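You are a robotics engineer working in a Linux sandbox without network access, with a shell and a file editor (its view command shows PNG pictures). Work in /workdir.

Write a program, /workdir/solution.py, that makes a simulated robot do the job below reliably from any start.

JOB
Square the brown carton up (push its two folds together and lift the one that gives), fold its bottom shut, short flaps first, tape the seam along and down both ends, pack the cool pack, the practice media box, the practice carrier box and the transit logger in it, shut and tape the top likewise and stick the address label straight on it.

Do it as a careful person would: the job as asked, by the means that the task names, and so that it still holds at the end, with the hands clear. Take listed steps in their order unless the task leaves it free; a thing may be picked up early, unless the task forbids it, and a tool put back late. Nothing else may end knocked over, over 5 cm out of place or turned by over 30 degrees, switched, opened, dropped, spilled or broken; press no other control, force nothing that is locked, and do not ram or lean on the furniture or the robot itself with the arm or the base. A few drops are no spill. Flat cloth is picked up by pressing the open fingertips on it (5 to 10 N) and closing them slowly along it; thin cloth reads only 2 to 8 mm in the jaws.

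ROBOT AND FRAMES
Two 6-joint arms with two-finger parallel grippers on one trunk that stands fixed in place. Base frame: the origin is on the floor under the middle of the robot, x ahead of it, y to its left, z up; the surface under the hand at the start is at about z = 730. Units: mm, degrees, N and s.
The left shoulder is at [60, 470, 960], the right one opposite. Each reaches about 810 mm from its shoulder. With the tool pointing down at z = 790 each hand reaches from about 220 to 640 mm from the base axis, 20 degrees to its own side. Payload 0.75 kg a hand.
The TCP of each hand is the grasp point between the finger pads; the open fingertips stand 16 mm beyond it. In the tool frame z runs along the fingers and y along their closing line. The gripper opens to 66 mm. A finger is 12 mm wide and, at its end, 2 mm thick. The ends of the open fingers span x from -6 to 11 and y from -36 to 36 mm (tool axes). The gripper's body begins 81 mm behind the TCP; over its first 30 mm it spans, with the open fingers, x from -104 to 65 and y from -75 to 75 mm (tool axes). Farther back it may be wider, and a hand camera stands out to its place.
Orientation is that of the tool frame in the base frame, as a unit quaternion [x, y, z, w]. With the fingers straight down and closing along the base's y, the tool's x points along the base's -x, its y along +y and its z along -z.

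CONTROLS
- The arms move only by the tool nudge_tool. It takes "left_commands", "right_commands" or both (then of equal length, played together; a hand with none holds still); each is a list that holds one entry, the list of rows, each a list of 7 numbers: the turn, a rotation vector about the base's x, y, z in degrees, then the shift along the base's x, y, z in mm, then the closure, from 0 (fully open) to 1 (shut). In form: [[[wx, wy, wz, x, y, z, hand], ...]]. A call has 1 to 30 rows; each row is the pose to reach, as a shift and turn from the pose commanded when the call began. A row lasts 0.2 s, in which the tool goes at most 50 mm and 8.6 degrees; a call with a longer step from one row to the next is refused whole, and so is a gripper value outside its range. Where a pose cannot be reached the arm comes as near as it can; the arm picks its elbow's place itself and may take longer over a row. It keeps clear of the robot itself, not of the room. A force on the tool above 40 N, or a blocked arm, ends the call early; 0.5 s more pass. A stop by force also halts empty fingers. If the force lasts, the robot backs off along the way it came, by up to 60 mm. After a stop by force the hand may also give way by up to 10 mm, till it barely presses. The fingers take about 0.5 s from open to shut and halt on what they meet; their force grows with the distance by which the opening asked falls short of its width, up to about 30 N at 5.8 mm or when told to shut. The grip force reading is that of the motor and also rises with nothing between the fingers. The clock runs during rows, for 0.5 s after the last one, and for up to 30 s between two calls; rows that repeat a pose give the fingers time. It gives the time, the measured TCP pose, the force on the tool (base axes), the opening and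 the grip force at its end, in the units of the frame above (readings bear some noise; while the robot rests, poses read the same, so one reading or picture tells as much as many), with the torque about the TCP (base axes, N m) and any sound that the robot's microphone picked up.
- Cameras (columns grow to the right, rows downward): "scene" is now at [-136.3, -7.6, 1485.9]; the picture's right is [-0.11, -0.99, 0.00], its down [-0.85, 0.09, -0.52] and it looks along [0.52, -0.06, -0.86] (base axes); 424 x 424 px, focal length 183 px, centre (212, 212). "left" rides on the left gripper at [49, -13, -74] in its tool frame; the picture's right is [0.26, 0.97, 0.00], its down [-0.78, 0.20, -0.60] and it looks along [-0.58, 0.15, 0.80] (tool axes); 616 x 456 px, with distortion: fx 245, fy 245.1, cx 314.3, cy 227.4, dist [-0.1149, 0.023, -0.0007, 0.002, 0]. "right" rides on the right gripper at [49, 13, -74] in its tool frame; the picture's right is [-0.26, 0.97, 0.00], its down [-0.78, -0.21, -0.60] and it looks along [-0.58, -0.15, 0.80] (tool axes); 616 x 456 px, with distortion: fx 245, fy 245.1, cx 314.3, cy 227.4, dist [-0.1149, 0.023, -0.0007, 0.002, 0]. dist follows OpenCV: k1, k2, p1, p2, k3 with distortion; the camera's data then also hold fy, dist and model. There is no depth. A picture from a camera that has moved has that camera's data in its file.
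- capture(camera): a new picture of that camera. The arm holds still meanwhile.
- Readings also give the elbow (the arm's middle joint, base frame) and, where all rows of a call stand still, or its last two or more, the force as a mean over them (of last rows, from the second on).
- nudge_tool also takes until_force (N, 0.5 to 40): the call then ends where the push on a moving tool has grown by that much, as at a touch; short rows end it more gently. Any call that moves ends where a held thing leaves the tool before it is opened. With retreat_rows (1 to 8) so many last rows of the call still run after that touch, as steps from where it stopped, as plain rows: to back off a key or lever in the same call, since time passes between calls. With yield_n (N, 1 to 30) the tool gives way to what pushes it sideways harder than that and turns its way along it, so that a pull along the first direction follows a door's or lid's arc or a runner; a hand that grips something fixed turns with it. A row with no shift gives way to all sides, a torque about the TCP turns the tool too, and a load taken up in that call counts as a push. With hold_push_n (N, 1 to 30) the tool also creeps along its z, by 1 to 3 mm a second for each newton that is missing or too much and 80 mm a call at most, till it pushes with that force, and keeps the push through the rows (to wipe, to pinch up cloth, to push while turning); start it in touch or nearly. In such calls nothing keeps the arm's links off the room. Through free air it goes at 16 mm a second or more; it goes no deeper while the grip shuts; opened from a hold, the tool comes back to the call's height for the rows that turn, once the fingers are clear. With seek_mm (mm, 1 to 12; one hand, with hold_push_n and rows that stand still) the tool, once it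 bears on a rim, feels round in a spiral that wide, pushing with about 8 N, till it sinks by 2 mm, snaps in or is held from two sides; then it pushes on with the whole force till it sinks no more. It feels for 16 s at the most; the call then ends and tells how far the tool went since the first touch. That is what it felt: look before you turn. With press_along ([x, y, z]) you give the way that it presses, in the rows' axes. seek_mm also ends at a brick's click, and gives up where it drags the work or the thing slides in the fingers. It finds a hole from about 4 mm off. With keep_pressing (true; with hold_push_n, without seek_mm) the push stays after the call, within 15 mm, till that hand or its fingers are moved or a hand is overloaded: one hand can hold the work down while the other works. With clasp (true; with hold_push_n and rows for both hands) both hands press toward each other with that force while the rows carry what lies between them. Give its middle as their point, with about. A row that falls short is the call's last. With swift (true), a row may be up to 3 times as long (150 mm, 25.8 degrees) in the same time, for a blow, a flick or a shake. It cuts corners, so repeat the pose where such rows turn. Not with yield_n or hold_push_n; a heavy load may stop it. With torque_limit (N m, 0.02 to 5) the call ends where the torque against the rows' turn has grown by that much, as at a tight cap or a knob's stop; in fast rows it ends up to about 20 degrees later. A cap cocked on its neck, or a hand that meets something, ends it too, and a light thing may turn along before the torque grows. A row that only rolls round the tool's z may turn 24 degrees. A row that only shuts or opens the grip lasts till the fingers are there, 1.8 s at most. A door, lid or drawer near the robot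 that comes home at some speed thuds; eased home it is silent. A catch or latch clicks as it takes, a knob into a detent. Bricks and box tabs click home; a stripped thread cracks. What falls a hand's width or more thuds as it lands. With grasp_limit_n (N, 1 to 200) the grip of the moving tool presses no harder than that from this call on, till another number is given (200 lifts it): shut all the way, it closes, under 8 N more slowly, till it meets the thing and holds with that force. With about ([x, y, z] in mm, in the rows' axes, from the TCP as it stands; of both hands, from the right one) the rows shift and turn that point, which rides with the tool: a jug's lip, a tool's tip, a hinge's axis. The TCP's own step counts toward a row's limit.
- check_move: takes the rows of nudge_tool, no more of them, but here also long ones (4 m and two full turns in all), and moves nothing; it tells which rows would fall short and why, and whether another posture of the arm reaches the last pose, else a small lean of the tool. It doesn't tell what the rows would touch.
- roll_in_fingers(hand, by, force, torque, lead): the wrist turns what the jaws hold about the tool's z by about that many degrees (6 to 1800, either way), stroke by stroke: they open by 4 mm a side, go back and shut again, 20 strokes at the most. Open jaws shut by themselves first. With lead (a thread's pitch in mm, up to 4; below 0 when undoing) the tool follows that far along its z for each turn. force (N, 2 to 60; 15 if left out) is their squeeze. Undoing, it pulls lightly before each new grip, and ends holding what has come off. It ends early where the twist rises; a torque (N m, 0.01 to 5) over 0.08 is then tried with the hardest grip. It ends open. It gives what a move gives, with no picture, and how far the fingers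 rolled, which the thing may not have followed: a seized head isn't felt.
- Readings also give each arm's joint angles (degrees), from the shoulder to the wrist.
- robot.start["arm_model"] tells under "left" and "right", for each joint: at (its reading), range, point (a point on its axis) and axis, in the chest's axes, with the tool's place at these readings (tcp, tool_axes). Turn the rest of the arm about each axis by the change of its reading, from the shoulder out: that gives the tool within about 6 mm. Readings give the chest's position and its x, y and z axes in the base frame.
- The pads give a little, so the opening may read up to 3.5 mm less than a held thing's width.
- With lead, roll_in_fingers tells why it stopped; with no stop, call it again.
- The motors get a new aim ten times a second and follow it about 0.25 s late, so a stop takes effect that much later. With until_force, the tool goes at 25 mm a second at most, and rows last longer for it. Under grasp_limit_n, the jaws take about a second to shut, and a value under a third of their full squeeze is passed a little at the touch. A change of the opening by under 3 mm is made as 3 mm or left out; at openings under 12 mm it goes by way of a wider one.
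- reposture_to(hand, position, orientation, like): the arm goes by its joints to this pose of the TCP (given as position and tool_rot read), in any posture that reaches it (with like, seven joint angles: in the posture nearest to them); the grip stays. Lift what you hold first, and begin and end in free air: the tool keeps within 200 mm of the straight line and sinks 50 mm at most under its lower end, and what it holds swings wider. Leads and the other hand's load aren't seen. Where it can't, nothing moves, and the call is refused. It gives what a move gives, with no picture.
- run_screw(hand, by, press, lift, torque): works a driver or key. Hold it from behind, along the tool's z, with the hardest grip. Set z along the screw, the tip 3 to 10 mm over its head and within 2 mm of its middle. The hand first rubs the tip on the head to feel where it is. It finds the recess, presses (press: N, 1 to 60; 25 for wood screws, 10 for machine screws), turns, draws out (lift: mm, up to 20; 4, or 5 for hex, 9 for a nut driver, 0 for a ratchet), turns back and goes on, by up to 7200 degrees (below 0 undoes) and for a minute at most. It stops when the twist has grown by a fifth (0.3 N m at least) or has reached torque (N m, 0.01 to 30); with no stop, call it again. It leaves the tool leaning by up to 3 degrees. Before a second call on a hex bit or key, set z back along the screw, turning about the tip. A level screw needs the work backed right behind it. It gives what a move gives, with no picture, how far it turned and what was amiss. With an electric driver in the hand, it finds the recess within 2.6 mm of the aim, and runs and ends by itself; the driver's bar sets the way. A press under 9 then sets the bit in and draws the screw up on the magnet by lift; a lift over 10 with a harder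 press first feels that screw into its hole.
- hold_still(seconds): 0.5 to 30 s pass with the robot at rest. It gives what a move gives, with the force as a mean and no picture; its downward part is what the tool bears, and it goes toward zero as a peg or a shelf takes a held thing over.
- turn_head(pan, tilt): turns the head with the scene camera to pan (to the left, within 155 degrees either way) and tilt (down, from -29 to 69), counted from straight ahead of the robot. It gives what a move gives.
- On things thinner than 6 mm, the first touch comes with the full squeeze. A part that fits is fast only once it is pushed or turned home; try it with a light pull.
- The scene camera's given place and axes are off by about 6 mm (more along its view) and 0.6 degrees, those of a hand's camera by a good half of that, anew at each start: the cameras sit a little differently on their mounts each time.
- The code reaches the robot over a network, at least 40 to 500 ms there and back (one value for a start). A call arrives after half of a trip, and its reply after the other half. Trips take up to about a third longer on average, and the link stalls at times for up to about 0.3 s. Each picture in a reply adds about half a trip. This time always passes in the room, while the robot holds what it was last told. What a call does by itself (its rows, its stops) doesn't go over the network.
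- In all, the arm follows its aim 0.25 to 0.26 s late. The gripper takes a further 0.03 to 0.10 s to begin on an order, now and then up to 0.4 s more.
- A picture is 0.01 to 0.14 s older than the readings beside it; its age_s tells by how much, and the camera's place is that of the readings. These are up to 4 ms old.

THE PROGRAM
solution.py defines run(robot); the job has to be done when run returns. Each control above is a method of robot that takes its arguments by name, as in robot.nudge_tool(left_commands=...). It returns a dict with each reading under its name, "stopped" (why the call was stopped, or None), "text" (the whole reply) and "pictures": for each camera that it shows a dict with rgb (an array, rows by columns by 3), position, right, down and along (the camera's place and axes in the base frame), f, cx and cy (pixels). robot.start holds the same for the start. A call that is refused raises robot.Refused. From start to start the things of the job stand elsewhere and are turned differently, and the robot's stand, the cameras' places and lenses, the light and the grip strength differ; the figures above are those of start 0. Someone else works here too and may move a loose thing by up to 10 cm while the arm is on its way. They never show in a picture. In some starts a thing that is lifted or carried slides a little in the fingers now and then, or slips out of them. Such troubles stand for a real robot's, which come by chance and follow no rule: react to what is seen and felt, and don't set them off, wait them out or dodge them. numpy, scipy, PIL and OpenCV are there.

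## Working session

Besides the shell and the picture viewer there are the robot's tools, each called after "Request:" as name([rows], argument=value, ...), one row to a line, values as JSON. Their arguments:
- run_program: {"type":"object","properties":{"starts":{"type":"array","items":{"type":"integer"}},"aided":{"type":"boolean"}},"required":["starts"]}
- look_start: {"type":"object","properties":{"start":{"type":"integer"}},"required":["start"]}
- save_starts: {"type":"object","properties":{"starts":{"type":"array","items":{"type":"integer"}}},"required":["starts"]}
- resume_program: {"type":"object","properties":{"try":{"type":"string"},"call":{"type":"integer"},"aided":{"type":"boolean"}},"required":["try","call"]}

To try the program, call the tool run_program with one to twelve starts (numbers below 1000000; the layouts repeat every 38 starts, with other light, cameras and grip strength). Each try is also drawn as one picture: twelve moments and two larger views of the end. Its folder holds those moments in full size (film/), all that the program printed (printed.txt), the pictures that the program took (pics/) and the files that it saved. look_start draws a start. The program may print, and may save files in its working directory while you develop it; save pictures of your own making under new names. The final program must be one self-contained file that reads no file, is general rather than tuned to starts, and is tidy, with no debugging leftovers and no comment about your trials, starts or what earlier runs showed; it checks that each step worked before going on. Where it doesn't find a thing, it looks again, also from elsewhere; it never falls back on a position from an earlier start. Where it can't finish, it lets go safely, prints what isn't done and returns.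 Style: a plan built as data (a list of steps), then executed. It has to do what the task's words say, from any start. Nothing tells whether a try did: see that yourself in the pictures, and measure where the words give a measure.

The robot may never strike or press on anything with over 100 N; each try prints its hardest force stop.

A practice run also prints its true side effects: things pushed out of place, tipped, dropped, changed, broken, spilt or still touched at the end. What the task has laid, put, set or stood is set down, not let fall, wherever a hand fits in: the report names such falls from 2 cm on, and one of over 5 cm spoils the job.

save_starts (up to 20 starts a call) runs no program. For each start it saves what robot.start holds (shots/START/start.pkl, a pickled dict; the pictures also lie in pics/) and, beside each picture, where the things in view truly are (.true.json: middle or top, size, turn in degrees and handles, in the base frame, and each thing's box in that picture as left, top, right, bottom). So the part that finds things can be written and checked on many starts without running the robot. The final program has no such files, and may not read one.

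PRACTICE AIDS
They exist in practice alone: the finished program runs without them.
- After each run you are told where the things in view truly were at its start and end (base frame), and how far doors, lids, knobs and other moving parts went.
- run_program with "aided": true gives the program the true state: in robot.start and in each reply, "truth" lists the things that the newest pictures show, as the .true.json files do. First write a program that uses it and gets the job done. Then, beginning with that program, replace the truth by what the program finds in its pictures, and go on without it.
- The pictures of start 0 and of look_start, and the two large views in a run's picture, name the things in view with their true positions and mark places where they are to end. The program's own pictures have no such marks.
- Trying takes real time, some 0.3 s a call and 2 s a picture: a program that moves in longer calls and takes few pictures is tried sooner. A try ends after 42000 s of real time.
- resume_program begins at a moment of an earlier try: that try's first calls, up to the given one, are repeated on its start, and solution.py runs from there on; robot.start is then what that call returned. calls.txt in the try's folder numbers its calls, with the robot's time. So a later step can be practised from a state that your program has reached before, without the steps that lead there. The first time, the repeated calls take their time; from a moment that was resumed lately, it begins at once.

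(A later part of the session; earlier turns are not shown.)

View /workdir/tmp/m.png

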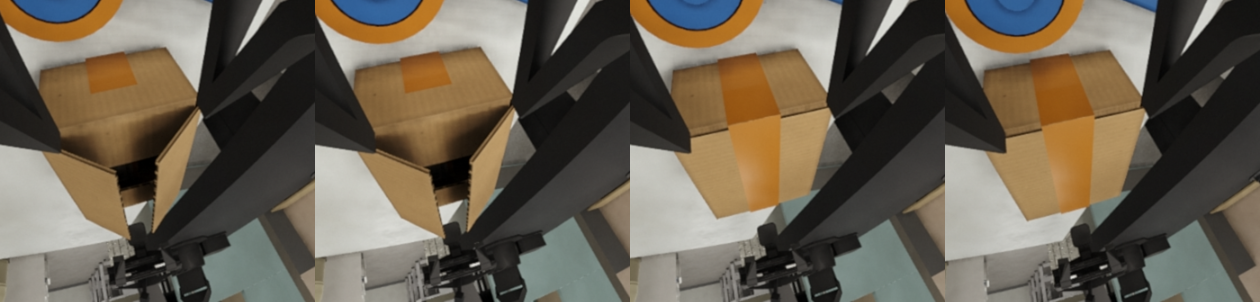

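```bash
cd /workdir && wc -l src/*.py && cat src/h_tape.py
```

```text
   286 src/a_base.py
   138 src/c_cal.py
   167 src/d_rig.py
   323 src/e_see.py
   258 src/f_job.py
   385 src/g_carton.py
   344 src/h_tape.py
   139 src/i_label.py
     9 src/mk.py
    98 src/z_plan.py
  2147 total


# ---------------------------------------------------------------- taping

TAPING_SPOT = Place(398, -120, 19.5)
GUN_GRIP, GUN_ROLLER, GUN_WEIGHT = vec(45, 0, 17), vec(234, -33, 29), vec(125, 10, 29)
GUN_TOE, GUN_RIDGE = vec(243, -38, 0), unit((-88, 108, 0))  # the line on which it rests when its handle is propped up
GUN_HOLD = rot_y(-4) @ DOWN
GUN_ALOFT = vec(43, -18, 122, -104, 116, -10)
FIRST_YAW = 17  # the most with which the wrist gets the gun to the first end
LAST_BEND = 42  # a straighter elbow at the last end makes the joints' friction read as a great force
WALL = HALF_LENGTH + 12  # where the roller's axis is when it touches an end wall
LANDING = -101  # where it comes down on the top
HEADINGS = (-100, -25, 60, 88, 108, 119), (3, -5, -15, -24, -32, -38)  # places along the seam, and how the gun leans there


def warmth(view, full=0.15):
    """For each pixel: 1 where it is reddish, like the tape, and -1 where it is bluish, like the gun."""
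    r, g, b = channels(view)
    return np.clip((r - b) / (r + g + b + 0.05) / full, -1, 1)


class HeldGun:
    """How the tape gun sits in the right hand, and the strokes that its roller makes on the carton."""

    def __init__(self, job):
        self.job, self.rig, self.arm = job, job.rig, job.rig.right
        self.slip = self.hub_error = np.zeros(2)
        self.overhang = self.aside = self.steering = 0.0
        self.laid = LANDING
        for self.skew in range(7):
            if self.arm.joints(self.at(WALL + 6, -14, -62)[self.arm])[2] > ELBOW_KINK + LAST_BEND:
                break

    def in_tool(self, points, slip):
        return (points - GUN_GRIP + X * self.overhang) @ rotation((0, *slip)).T @ GUN_HOLD

    def means(self, values, view, points, slips):
        placed = np.array([self.in_tool(points, slip) for slip in slips]) @ self.arm.now.R.T + self.arm.now.p
        return sample(values, view, placed).mean(1)

    def seen_overhang(self):
        """How far the gun has slid forward in the fingers, by where its handle seems to end."""
        view, = self.rig.look(self.arm)
        values, xs = warmth(view), np.arange(30, 150)
        along = [self.means(values, view, np.array([(x, y, 43) for y in (-2, 1, 4)]), [(0, 0)])[0] for x in xs]
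        return max((xs[np.cumsum(along).argmin()] - 66) / 2.2, -5)

    def seen_slip(self):
        """How far the gun has turned in the fingers: by the hub in its roll and, where it shows, by its roller's black end."""
        view, = self.rig.look(self.arm)
        slips = np.mgrid[-24:22, -12:12:0.5].reshape(2, -1).T
        roll, hub = (self.means(warmth(view), view, np.vstack([disc(*GUN_HUB, radius)[0] for radius in radii]), slips)
                     for radii in ((39, 43, 47), (25, 29, 33)))
        if (roll - hub).max() < 0.2 or not 15 < self.arm.gap < 28:
            raise Trouble("the tape gun has slipped")
        guess, level = slips[(roll - hub).argmax()] + self.hub_error, colours(view)[2]
        around = cv2.morphologyEx(np.pad(level, ((0, 21), (0, 0))), cv2.MORPH_CLOSE, np.ones((21, 1)))[:-21]
        changes, end = np.mgrid[-4:4.1:0.25, -5:5.1:0.5].reshape(2, -1).T, GUN_ROLLER + skin((-8, -9, 25), (8, 9, 25), 4)
        darkness, colour = (self.means(values, view, end, guess + changes) for values in (1 - level / (around + 0.03), warmth(view, 0.5)))
        scores = darkness - np.maximum(colour - 0.27, 0) - 0.006 * (changes ** 2).sum(1)
        change = changes[scores.argmax()] * (scores.max() > 0.5)
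        self.hub_error = np.clip(self.hub_error + 0.3 * change, -4.5, 4.5)
        return guess + change

    def measure(self, rolling=False):
        """A roller that bears on the card does not skid. The hand follows it till the gun is upright, and then steers it."""
        pitch, twist = self.seen_slip()
        self.slip = np.clip(pitch, min(self.slip[0], -1), max(self.slip[0], 2)) if rolling else pitch, twist
        self.steering = np.clip(self.roller((pitch, twist))[0] - self.aside - 2, -12, 3) if rolling else self.steering / 2

    def at(self, y, z, heading=None, force=(0, 0)):
        """The roller at y along the seam and z above it, the gun's head turned from straight down toward y."""
        c, s = cos_sin(np.interp(y, *HEADINGS) if heading is None else heading)
        lid, righting = self.job.box.lid, rot_y(np.clip(self.slip[0], -1, 6) - self.slip[0])
        yaws = min(FIRST_YAW - lid.yaw, 0), self.steering, self.steering, self.skew
        yaw = np.interp(y, (-115, -90, 85, 112), yaws) if heading is None else self.skew
        R = rot_z(yaw) @ frame(-X, (0, s, -c)) @ righting @ GUN_HOLD
        return {self.arm: lid.pose((self.aside, y, z), R, self.in_tool(GUN_ROLLER, self.slip), (0, *force), SHUT)}

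    def roller(self, slip=None):
        return self.job.box.lid.local(self.arm.now.p + self.arm.now.R @ self.in_tool(GUN_ROLLER, self.slip if slip is None else slip))

    def lay(self, *stations, **pace):
        """Move, and tell whether tape was heard to come off the roll."""
        before = self.rig.heard.count("rip")
        self.rig.move(*stations, **pace)
        return self.rig.heard.count("rip") > before

    def insist(self, stroke, *arguments):
        """Make a stroke, if need be again and a little to either side, till it lays tape."""
        holding_down = {self.rig.left: self.rig.left.goal}
        for attempt, self.aside in enumerate((self.aside, -4, 4)):
            try:
                if stroke(attempt, *arguments):
                    return
            except Overload:  # a stop slackens both arms
                self.rig.move(holding_down, speed=5)
        raise Trouble("no tape comes off the gun")

    def up_the_end(self, attempt):
        self.rig.move(self.at(-WALL - 16, -50), speed=12, turn=3)
        self.rig.settle(self.arm, within=3, tries=2)
        self.rig.move(self.at(2 + 4 * attempt - WALL, -50, force=(8, 0)), speed=3)
        return self.lay(self.at(2 + 4 * attempt - WALL, -8, force=(8, 0)), speed=4)

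    def land(self, y):
        self.rig.move(self.at(self.roller()[1], 27), speed=6, turn=3)
        self.rig.move(self.at(y, 25), speed=8, turn=3)
        self.measure()
        self.rig.move(self.at(y, 22), speed=5, turn=3)
        self.rig.settle(self.arm, tries=2)
        self.rig.move(self.at(y, 12, force=(0.5, -8)), speed=3)

    def roll(self, end):
        """Roll along the top for as long as tape comes. The pressure is reckoned anew from the height felt on the way."""
        start = self.roller()[1]
        for y in np.linspace(start, end, int(abs(end - start) / 22) + 2):
            self.measure(rolling=True)
            _, felt, z = self.roller()
            if self.lay(self.at(y, np.clip(z, 6, 20), force=(1.5, -9)), speed=5, turn=2):
                self.laid = self.roller()[1]
            if self.roller()[1] < (felt + y) / 2 - 8:
                raise Trouble("the roller is caught")
            if self.roller()[1] > self.laid + 33:
                return False
        return True

    def along_the_top(self, attempt, end):
        if attempt:
            self.land(max(self.laid - 40, LANDING))
        return self.roll(end)

    def down_the_end(self, attempt):
        """Just below the corner the roller is drawn against the wall till the tape takes or the gun gives in the fingers."""
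        if attempt:
            self.withdraw()
            self.land(70)
        self.roll(108)
        self.rig.move(self.at(118, 12, force=(1.5, -6)), self.at(WALL + 2, 9, -42, (1, -1)), speed=3, turn=2)
        self.measure()
        self.rig.move(self.at(WALL + 6, -14, -62), speed=4, turn=2)
        self.measure()
        y, z, height, taken = WALL + 2, -14, self.roller()[2], False
        for push in np.arange(2.5, 9.6):
            z += np.clip(-10 - height, -8, 4)
            taken |= self.lay(self.at(y - 2, z, -64, (-push, 0)), speed=1.8, turn=1.2)
            slip = self.seen_slip()
            y, height = np.clip(self.roller()[1], WALL - 16, WALL + 2), self.roller(slip)[2]
            if height > 2:
                return False
            if push > 4 and (taken or slip[1] < self.slip[1] - 5):
                break
        stroke = (self.at(y - 3, z - height - depth, -62, (-push - 0.5 - attempt / 2, -1)) for depth in (28, 56))
        return self.lay(*stroke, speed=4, turn=1.5) and self.roller(self.seen_slip())[2] < -42

    def withdraw(self):
        """Take the roller off the wall that it may be on, and up."""
        _, y, z = self.roller()
        if z < 10 and abs(y) > 100:
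            y = np.sign(y) * (WALL + 10)
        self.rig.move(self.at(y, z), speed=3, turn=2)
        self.rig.move(self.at(y, max(z, 34)), speed=6, turn=2)
        self.rig.settle(self.arm, within=6, tries=2)

    def cut(self):
        """Tip the blade against the tape and draw the gun away."""
        z = self.roller()[2]
        self.rig.move(self.at(WALL - 5, z, -34, (-7, 0)), speed=3, turn=2)
        self.rig.move(self.at(WALL + 16, z + 5), self.at(WALL + 16, 45), self.at(0, 70), self.at(-145, 60), speed=14, turn=3)


def gun_way(job, place, allowance=ZERO):
    """Stations by which the gun leaves the table. It is tipped onto its head, for held level it would swivel in the fingers."""
    arm, blocks = job.rig.right, job.obstacles(but=GUN)

    def tipped(angle, aside):
        c, s = cos_sin(angle)
        foot = place.toward(Place(255, place.y + aside, 0), angle / 72)
        return foot.pose(GUN_GRIP * (1, 1, c) + Z * 204 * s, rot_y(angle) @ GUN_HOLD, allowance, grip=SHUT)

    def room(pose):
        return min(30, *(block.gap(arm.surface(pose)) for block in blocks))

    asides = sorted(range(-30, 76, 5), key=abs)
    way = [max((tipped(angle, aside) for aside in asides), key=room) for angle in range(8, 73, 8)]
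    return [{arm: pose} for pose in (*way, way[-1].shifted((-105, 0, 86)))]


def grip_gun(job, place, pose):
    arm, gun = job.rig.right, HeldGun(job)
    job.rig.move({arm: arm.goal.gripping(SHUT)}, hold=3)
    del job.places[GUN]
    job.held[arm], job.gun = (GUN, place, pose), gun
    arm.carried = gun.in_tool(np.vstack([skin(*block, pitch=45) for block in GUN.bulk]), gun.slip)
    arm.load = (4.5, gun.in_tool(GUN_WEIGHT, gun.slip))
    gun.measure()


def take_gun(job):
    rig, arm = job.rig, job.rig.right

    def hand(place, lift=0.0):
        return {arm: place.pose(GUN_GRIP + Z * lift, GUN_HOLD, grip=closure(38))}

    place = job.approach(GUN, *(lambda place, lift=lift: hand(place, lift) for lift in (98, 45, 5)), within=1.5)
    if arm.miss() > 6:
        raise Trouble("the fingers do not get down round the tape gun's handle")
    pose = arm.goal.shifted(Z * -5)
    rig.move({arm: pose._replace(force=Z * -3.5)}, speed=3, hold=1)  # the fingertips feel the table
    rig.ease(arm)
    grip_gun(job, place, pose)
    rig.move(*gun_way(job, place), speed=11, turn=3)
    rig.travel({arm: arm.pose(GUN_ALOFT, SHUT)}, [], speed=14, turn=4)
    return job.gun


def put_gun_back(job):
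    """On the way down the gun's head is kept off the table, on which it would jam."""
    rig, arm, gun, home = job.rig, job.rig.right, job.gun, job.gun_home
    job.travel({arm: arm.pose(GUN_ALOFT, SHUT)}, speed=16, turn=4)
    with contextlib.suppress(Trouble):
        gun.measure()
    head = gun.in_tool(GUN_ROLLER + X * 16, (np.clip(gun.slip[0], 0, 10), 0))
    low, *tipping = gun_way(job, home, head - (GUN_ROLLER - GUN_GRIP) @ GUN_HOLD)[::-1]
    rig.travel(low, [], speed=16, turn=4)
    rig.settle(arm, within=5, tries=2)
    rig.move(*tipping, speed=11, turn=3)
    set_down(job, arm, home, home.pose(GUN_GRIP - X * gun.overhang, GUN_HOLD, grip=closure(38)))


def fallen(x, y, yaw, tilt):
    """The pose of a gun with its toe at x and y, whose handle may have come down on something."""
    return Place(x, y, yaw).pose(ZERO, rotation(GUN_RIDGE * tilt), GUN_TOE)


def fallen_model(*values):
    gun = fallen(*values)
    return [part._replace(faces=part.faces @ gun.R.T + gun.p) for part in GUN.parts]


def find_fallen_gun(job):
    views = []
    for lookout in (1, 2, 0):
        job.park(job.rig.right, lookout=lookout)
        views += job.rig.look("scene", job.rig.right)
    fits = []
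    for tilt in (0, 22, 34, 46):
        parts = [part._replace(faces=part.faces - Z * TABLE) for part in fallen_model(0, 0, 0, tilt)]
        guesses = search(Thing(GUN.name, parts, [], GUN.y_range, GUN.yaws), views)
        fits += [fit(fallen_model, (*guess, tilt), (6, 6, 3, 4), views, size=170) for guess in guesses]
    values, agreement = max(fits, key=lambda entry: entry[1])
    if agreement < GUN.likeness:
        raise Trouble("the fallen tape gun is not to be seen")
    return values


def fetch_fallen_gun(job):
    """Draw a gun that has slipped out of the fingers back to its place."""
    rig, arm, home = job.rig, job.rig.right, job.gun_home

    def hand(back):
        gun = fallen(*values)
        return {arm: Pose(gun.p + gun.R @ (GUN_GRIP + Z * back), gun.R @ GUN_HOLD, closure(50))}

    values = find_fallen_gun(job)
    job.travel(hand(98))
    for back in (45, 4):
        values, _ = fit(fallen_model, values, (4, 4, 2, 2), rig.look("scene", arm), pull=10)
        rig.move(hand(back), speed=10)
    pose = home.pose(GUN_GRIP + Z * 4, GUN_HOLD, grip=closure(38))
    grip_gun(job, home, pose)
    job.gun_fell = False
    rig.move(*gun_way(job, home)[int(abs(values[3]) / 9)::-1], speed=6, turn=2)
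    set_down(job, arm, home, pose)
    job.park(arm)


def bare_spots(box, views):
    """The spots along the seam and down both ends where the card shows no stronger colour than beside them."""
    spots = [(views, y, 0) for y in range(-102, 103, 12)]
    spots += [([view], side * HALF_LENGTH, -depth) for view, side in zip(views[1:], (1, -1)) for depth in (12, 22, 32, 40)]

    def taped(view, y, z):
        on, beside = (np.median(sample(colours(view)[1], view, box.lid.world([[(side * x, y, z) for x in xs] for side in (1, -1)])))
                      for xs in ((8, 12, 16), (33, 38, 43)))
        return on > 1.2 * beside

    return [(y, z) for witnesses, y, z in spots if not any(taped(view, y, z) for view in witnesses)]


def tape_seam(job):
    """The left hand holds the flaps shut while the right one runs the gun up one end, along the seam and down the other."""
    rig, (left, right) = job.rig, job.rig.arms

    def astride(box, z, press=0.0):
        middle = FLAP / 2 * (cos_sin(box.near)[1] - cos_sin(box.far)[1]) * min(z / 50, 1)
        return {left: box.lid.tip((middle, 70, z), rot_z(-8) @ sideways(left, 28), -Z * press)}

    def on_far_flap(z, press=0.0):
        return {left: job.box.lid.tip((60, 92, z), rot_z(-42) @ sideways(left, 68), -Z * press, SHUT)}

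    def run_the_gun():
        gun.overhang = gun.seen_overhang()
        if gun.overhang > 16:
            raise Trouble("the tape gun has slid in the fingers")
        gun.measure()
        gun.insist(gun.up_the_end)
        rig.move(gun.at(-WALL - 3, 10, force=(3, 1)), gun.at(-WALL, 26), speed=5)
        gun.land(LANDING)
        gun.insist(gun.along_the_top, -62)
        gun.overhang += np.clip(gun.roller()[2] - 12, -10, 10)
        gun.insist(gun.along_the_top, -25)
        job.taped = True
        rig.move(astride(job.box, 45), speed=6)
        rig.move(on_far_flap(35), speed=15)
        rig.settle(left, tries=2)
        rig.move(on_far_flap(0, 12), speed=5)
        gun.insist(gun.along_the_top, 92)
        gun.insist(gun.down_the_end)
        gun.cut()

    slide_box(job, TAPING_SPOT, 20)
    job.park(right)
    box = job.approach(None, lambda box: astride(box, 95))
    rig.move(astride(box, 62), speed=20)
    rig.settle(left, tries=2)
    rig.move(astride(box, 0, 10), speed=6)
    job.box = box._replace(**dict.fromkeys(FLAPS, 90))
    job.see_box()
    gun = take_gun(job)
    job.travel(gun.at(-150, 70), speed=14, turn=3.5)
    try:
        run_the_gun()
    except Trouble:
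        gun.withdraw()
        raise
    rig.move(on_far_flap(50), speed=8)
    if not succeeds("putting the tape gun back", put_gun_back, job):
        recover(job)
    views = inspect(job)
    if bare_spots(job.box, views):
        raise Trouble("the tape has gaps")
    job.box = job.box._replace(**dict.fromkeys(FLAPS, 90))
```

```bash
cd /workdir && cat src/d_rig.py src/z_plan.py
```

```text
# ---------------------------------------------------------------- the robot

ROOM = Place(0, 0, 0)
TABLE_TOP = Block(ROOM, (0, -999, -99), (999, 999, 0))
STAND_PLATE = Block(ROOM, (-999, -595, 30), (180, 595, 103))


class Rig:
    """Moves the arms and takes pictures. A station is a dict that gives a Pose for each arm that is to move."""

    def __init__(self, robot):
        self.robot = robot
        self.left, self.right = self.arms = Arm("left"), Arm("right")
        self.cameras = {arm: Camera(arm.name, arm) for arm in self.arms}
        self.cameras["scene"] = Camera("scene")
        self.heard = ""
        self.reply = None
        self.read(robot.start)
        for arm in self.arms:
            arm.find_aim()
            arm.start_afresh(OPEN)

    def read(self, reply):
        self.reply = reply
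        self.heard += "".join(f" {value}" for key, value in reply.items() if "sound" in key or "heard" in key)
        for arm in self.arms:
            arm.read(reply)

    def look(self, *cameras):
        cameras = [self.cameras[key] for key in cameras]
        return [View(camera, self.robot.capture(camera=camera.name)["pictures"][camera.name]) for camera in cameras]

    def play(self, track, **options):
        """Send a track (for each row, each arm's aim and closure) to the robot."""
        while track:
            origin = {arm: arm.pose(arm.aim) for arm in track[0]}
            last, rows, sent = dict(origin), {arm: [] for arm in origin}, []
            while track and len(sent) < 30:
                poses = {arm: arm.pose(*order) for arm, order in track[0].items()}
                if any(norm(pose.p - last[arm].p) > 49 or norm(turn_of(pose.R @ last[arm].R.T)) > 8.4
                       for arm, pose in poses.items()):
                    track.insert(0, {arm: ((arm.aim + aim) / 2, grip) for arm, (aim, grip) in track[0].items()})
                    continue
                for arm, pose in poses.items():
                    row = (*turn_of(pose.R @ origin[arm].R.T), *(pose.p - origin[arm].p), pose.grip)
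                    rows[arm].append([float(value) for value in row])
                    arm.aim = track[0][arm][0]
                last = poses
                sent.append(track.pop(0))
            self.read(self.robot.nudge_tool(**{arm.name + "_commands": [rows[arm]] for arm in rows}, **options))
            stopped = self.reply["stopped"] or ""
            if stopped or "short by" in self.reply["text"]:
                self.read(self.robot.hold_still(seconds=0.5))
                for arm in self.arms:
                    arm.find_aim()
                losers = [arm for arm in self.arms if len(arm.carried) and f"{arm.name} hand): the held thing left" in stopped]
                for arm in losers:
                    arm.load, arm.carried = NO_LOAD
                if "the held thing left" in stopped and not losers:
                    done = np.argmin([sum(norm(aim - arm.aim) for arm, (aim, _) in row.items()) for row in sent])
                    track = sent[done:] + track
                    continue
                if stopped or track or max(norm(arm.pose(arm.aim).p - last[arm].p) for arm in rows) > 15:
                    for arm in self.arms:
                        arm.start_afresh(arm.goal.grip)
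                    kind = Overload if "force" in stopped and not losers else Trouble
                    raise kind(stopped.split(";")[0].split(" (the")[0] or "a pose was out of reach")

    def move(self, *stations, speed=30.0, turn=6.0, hold=0, **options):
        """Go through the stations on straight lines, at speed mm and turn degrees a row at the most."""
        arms = [arm for arm in self.arms if any(arm in station for station in stations)]
        track = []
        for station in stations:
            legs = {arm: (arm.goal, station.get(arm, arm.goal)) for arm in arms}
            turns = {arm: turn_of(b.R @ a.R.T) for arm, (a, b) in legs.items()}
            rows = max(max(norm(b.p - a.p + 1.2 * (b.force - a.force)) / speed, norm(turns[arm]) / turn)
                       for arm, (a, b) in legs.items())
            for share in np.linspace(0, 1, int(rows + 0.999) + 1 + (rows < 0.001))[1:]:
                track.append({})
                for arm, (a, b) in legs.items():
                    pose = Pose(a.p + (b.p - a.p) * share, rotation(turns[arm] * share) @ a.R,
                                a.grip if b.grip is None else b.grip, a.force + (b.force - a.force) * share,
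                                b.lever if b.force.any() else a.lever)
                    track[-1][arm] = arm.command(arm.joints(pose, arm.goal_q), pose)
        self.play(track + track[-1:] * hold, **options)

    def settle(self, *arms, within=2.0, tries=3):
        """Take up what the soft joints have left of the last move. For hands in free air only."""
        for _ in range(tries):
            row = {}
            for arm in arms:
                if arm.miss() > within:
                    miss = np.clip(arm.goal_q - arm.q, -2, 2)
                    miss *= abs(miss) > 0.07
                    arm.bias = np.clip(arm.bias + miss, -2, 2)
                    arm.slack = np.where(miss * arm.slack < 0, 0.6 * np.sign(miss), arm.slack)
                    row[arm] = arm.command(arm.goal_q, arm.goal)
            if not row:
                return
            self.play([row])

    def ease(self, arm):
        """Stop pressing, and stay put."""
        arm.start_afresh(arm.goal.grip)
        arm.slack = np.zeros(6)
        self.move({arm: arm.goal})

    def bear_down(self, arm):
        """Press harder till the hand is as low as it should be. Gives what it still lacks."""
        for _ in range(3):
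            lack = arm.now.p[2] - arm.goal.p[2]
            if lack > 3.5:
                self.move({arm: arm.goal._replace(force=arm.goal.force - Z * min(0.5 * lack, 2.5))})
        return arm.now.p[2] - arm.goal.p[2]

    def route(self, arm, end, obstacles):
        """A way through joint space to end that keeps the hand off the obstacles and off the other hand."""
        other = self.arms[arm is self.left]
        other_hand = other.surface(other.goal)[::5]

        def clearance(q):
            points = arm.surface(arm.pose(q))
            between = np.linalg.norm(points[::5, None] - other_hand, axis=2).min() - 45
            gaps = between, STAND_PLATE.gap(points) - 25, *(block.gap(points) for block in [TABLE_TOP, *obstacles])
            return np.minimum(gaps, 30)

        def raised(q, by):
            return q - vec(0, by, 0, 0, 0, 0)

        def worst(way):
            return min((clearance(q) - enough).min()
                       for a, b in zip(way, way[1:]) for q in np.linspace(a, b, int(abs(a - b).max() / 7) + 3))

        start = arm.goal_q
        enough = np.minimum(clearance(start), clearance(end)) - 3
        rated = []
        for first, last in ((0, 0), (0, 12), (12, 0), (12, 12), (0, 25), (25, 0), (25, 25), (40, 40)):
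            way = [start, raised(start, first), raised(end, last), end]
            rated.append((worst(way), way))
            if rated[-1][0] >= 0:
                break
        return max(rated, key=lambda entry: entry[0])[1]

    def travel(self, station, obstacles, speed=42.0, turn=7.5):
        """Go to a station through joint space, round the obstacles."""
        ways = {}
        for arm, pose in station.items():
            way = self.route(arm, arm.joints(pose), obstacles)
            way = np.vstack([np.linspace(a, b, 25) for a, b in zip(way, way[1:])])
            poses = [arm.pose(q) for q in way]
            steps = [max(norm(a.p - b.p) / speed, norm(turn_of(a.R @ b.R.T)) / turn, abs(change).max() / 10, 1e-6)
                     for a, b, change in zip(poses, poses[1:], np.diff(way, axis=0))]
            ways[arm] = way, np.cumsum([0, *steps])
            arm.bias = arm.bias * 0.5
        rows = int(max(marks[-1] for _, marks in ways.values())) + 2
        pace = np.cumsum([min(1, 0.35 * min(row + 1, rows + 1 - row)) for row in range(rows + 1)])
        track = [{} for _ in pace]
        for arm, (way, marks) in ways.items():
            grip = arm.goal.grip if station[arm].grip is None else station[arm].grip
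            for row, share in zip(track, pace / pace[-1]):
                q = vec(*(np.interp(share * marks[-1], marks, joint) for joint in way.T))
                row[arm] = arm.command(q, arm.pose(q, grip))
        self.play(track)
        for arm in station:
            arm.refine_aim()


# ---------------------------------------------------------------- the plan

def stand_back(job):
    job.park(*job.rig.arms)


Step = namedtuple("Step", "name action arguments tries", defaults=((), 3))
PLAN = [
    Step("calibrate and find the things", survey),
    Step("open the flat carton", open_up, tries=5),
    Step("square it up", square_up),
    Step("stand it bottom up", stand_up),
    Step("fold the short bottom flaps", fold_short_flaps),
    Step("fold the far bottom flap", fold_far_flap),
    Step("fold the near bottom flap", fold_near_flap),
    Step("tape the bottom", tape_seam, tries=5),
    Step("turn the carton over", turn_over),
    Step("spread the top flaps", spread_flaps),
    Step("pack the cool pack", pack, (COOL_PACK, 50, 7, 0, -14)),
    Step("pack the practice media box", pack, (MEDIA_BOX, -55, 7, 25, 15)),
    Step("pack the practice carrier box", pack, (CARRIER_BOX, 50, 7 + COOL_PACK.height, 0, -14)),
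    Step("pack the transit logger", pack, (LOGGER, -52, 7 + MEDIA_BOX.height, 25, 12)),
    Step("fold the short top flaps", fold_short_flaps),
    Step("fold the far top flap", fold_far_flap),
    Step("fold the near top flap", fold_near_flap),
    Step("tape the top", tape_seam, tries=5),
    Step("stick the address label on", stick_label),
    Step("smooth the label down", smooth_label, tries=2),
    Step("take the hands clear", stand_back),
]


def let_go(job):
    """Put down what the hands hold and take them clear of the work."""
    rig = job.rig
    for arm, (thing, place, pose) in list(job.held.items()):
        if not len(arm.carried) or thing is not LABEL and arm.gap < 8:
            x, y, _ = ZERO if thing is LABEL else arm.now.p - pose.p
            job.places[thing] = place._replace(x=place.x + x, y=place.y + y)
            job.gun_fell |= thing is GUN
            arm.load, arm.carried = NO_LOAD
            del job.held[arm]
    grips = {arm: SHUT if arm in job.held else min(arm.goal.grip, closure(arm.gap + 12)) for arm in rig.arms}
    rig.move({arm: arm.now.gripping(grips[arm]) for arm in rig.arms}, speed=8)
    rig.move({arm: arm.goal.shifted(Z * 8 - arm.goal.R[:, 2] * 25) for arm in rig.arms}, speed=8)
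    rig.move({arm: arm.goal.shifted(Z * np.clip(1000 - arm.goal.p[2], 0, 90) + Y * 25 * arm.side) for arm in rig.arms}, speed=15)
    for arm, (thing, place, pose) in list(job.held.items()):
        if thing is GUN:
            put_gun_back(job)
        elif thing is not LABEL:
            job.travel({arm: pose.shifted(Z * 65).gripping(SHUT)}, speed=16, turn=4)
            set_down(job, arm, place, pose)
    job.park(*rig.arms)
    if job.gun_fell:
        fetch_fallen_gun(job)


def take_stock(job):
    """See what has become of the carton."""
    if job.box:
        job.box = job.box.fitted(job.rig.look("scene", *job.rig.arms), shear=4)[0]
        if not job.box.pitch and not job.held:
            inspect(job)


def succeeds(name, action, *arguments):
    try:
        action(*arguments)
    except Exception as trouble:  # whatever has gone wrong, the hands have to let go
        print(f"{name}: {trouble}")
        return False
    return True


def recover(job):
    if any(succeeds("letting go", let_go, job) for _ in range(3)):
        succeeds("looking again", take_stock, job)


def perform(job, step):
    for job.attempt in range(step.tries):
        if succeeds(step.name, step.action, job, *step.arguments):
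            return True
        recover(job)
    return False


def run(robot):
    job = Job(robot)
    for index, step in enumerate(PLAN):
        if not perform(job, step):
            succeeds("putting the label back", return_label, job)
            succeeds("standing back", stand_back, job)
            print("Not done:", "; ".join(step.name for step in PLAN[index:]))
            return
    print("Done.")
```

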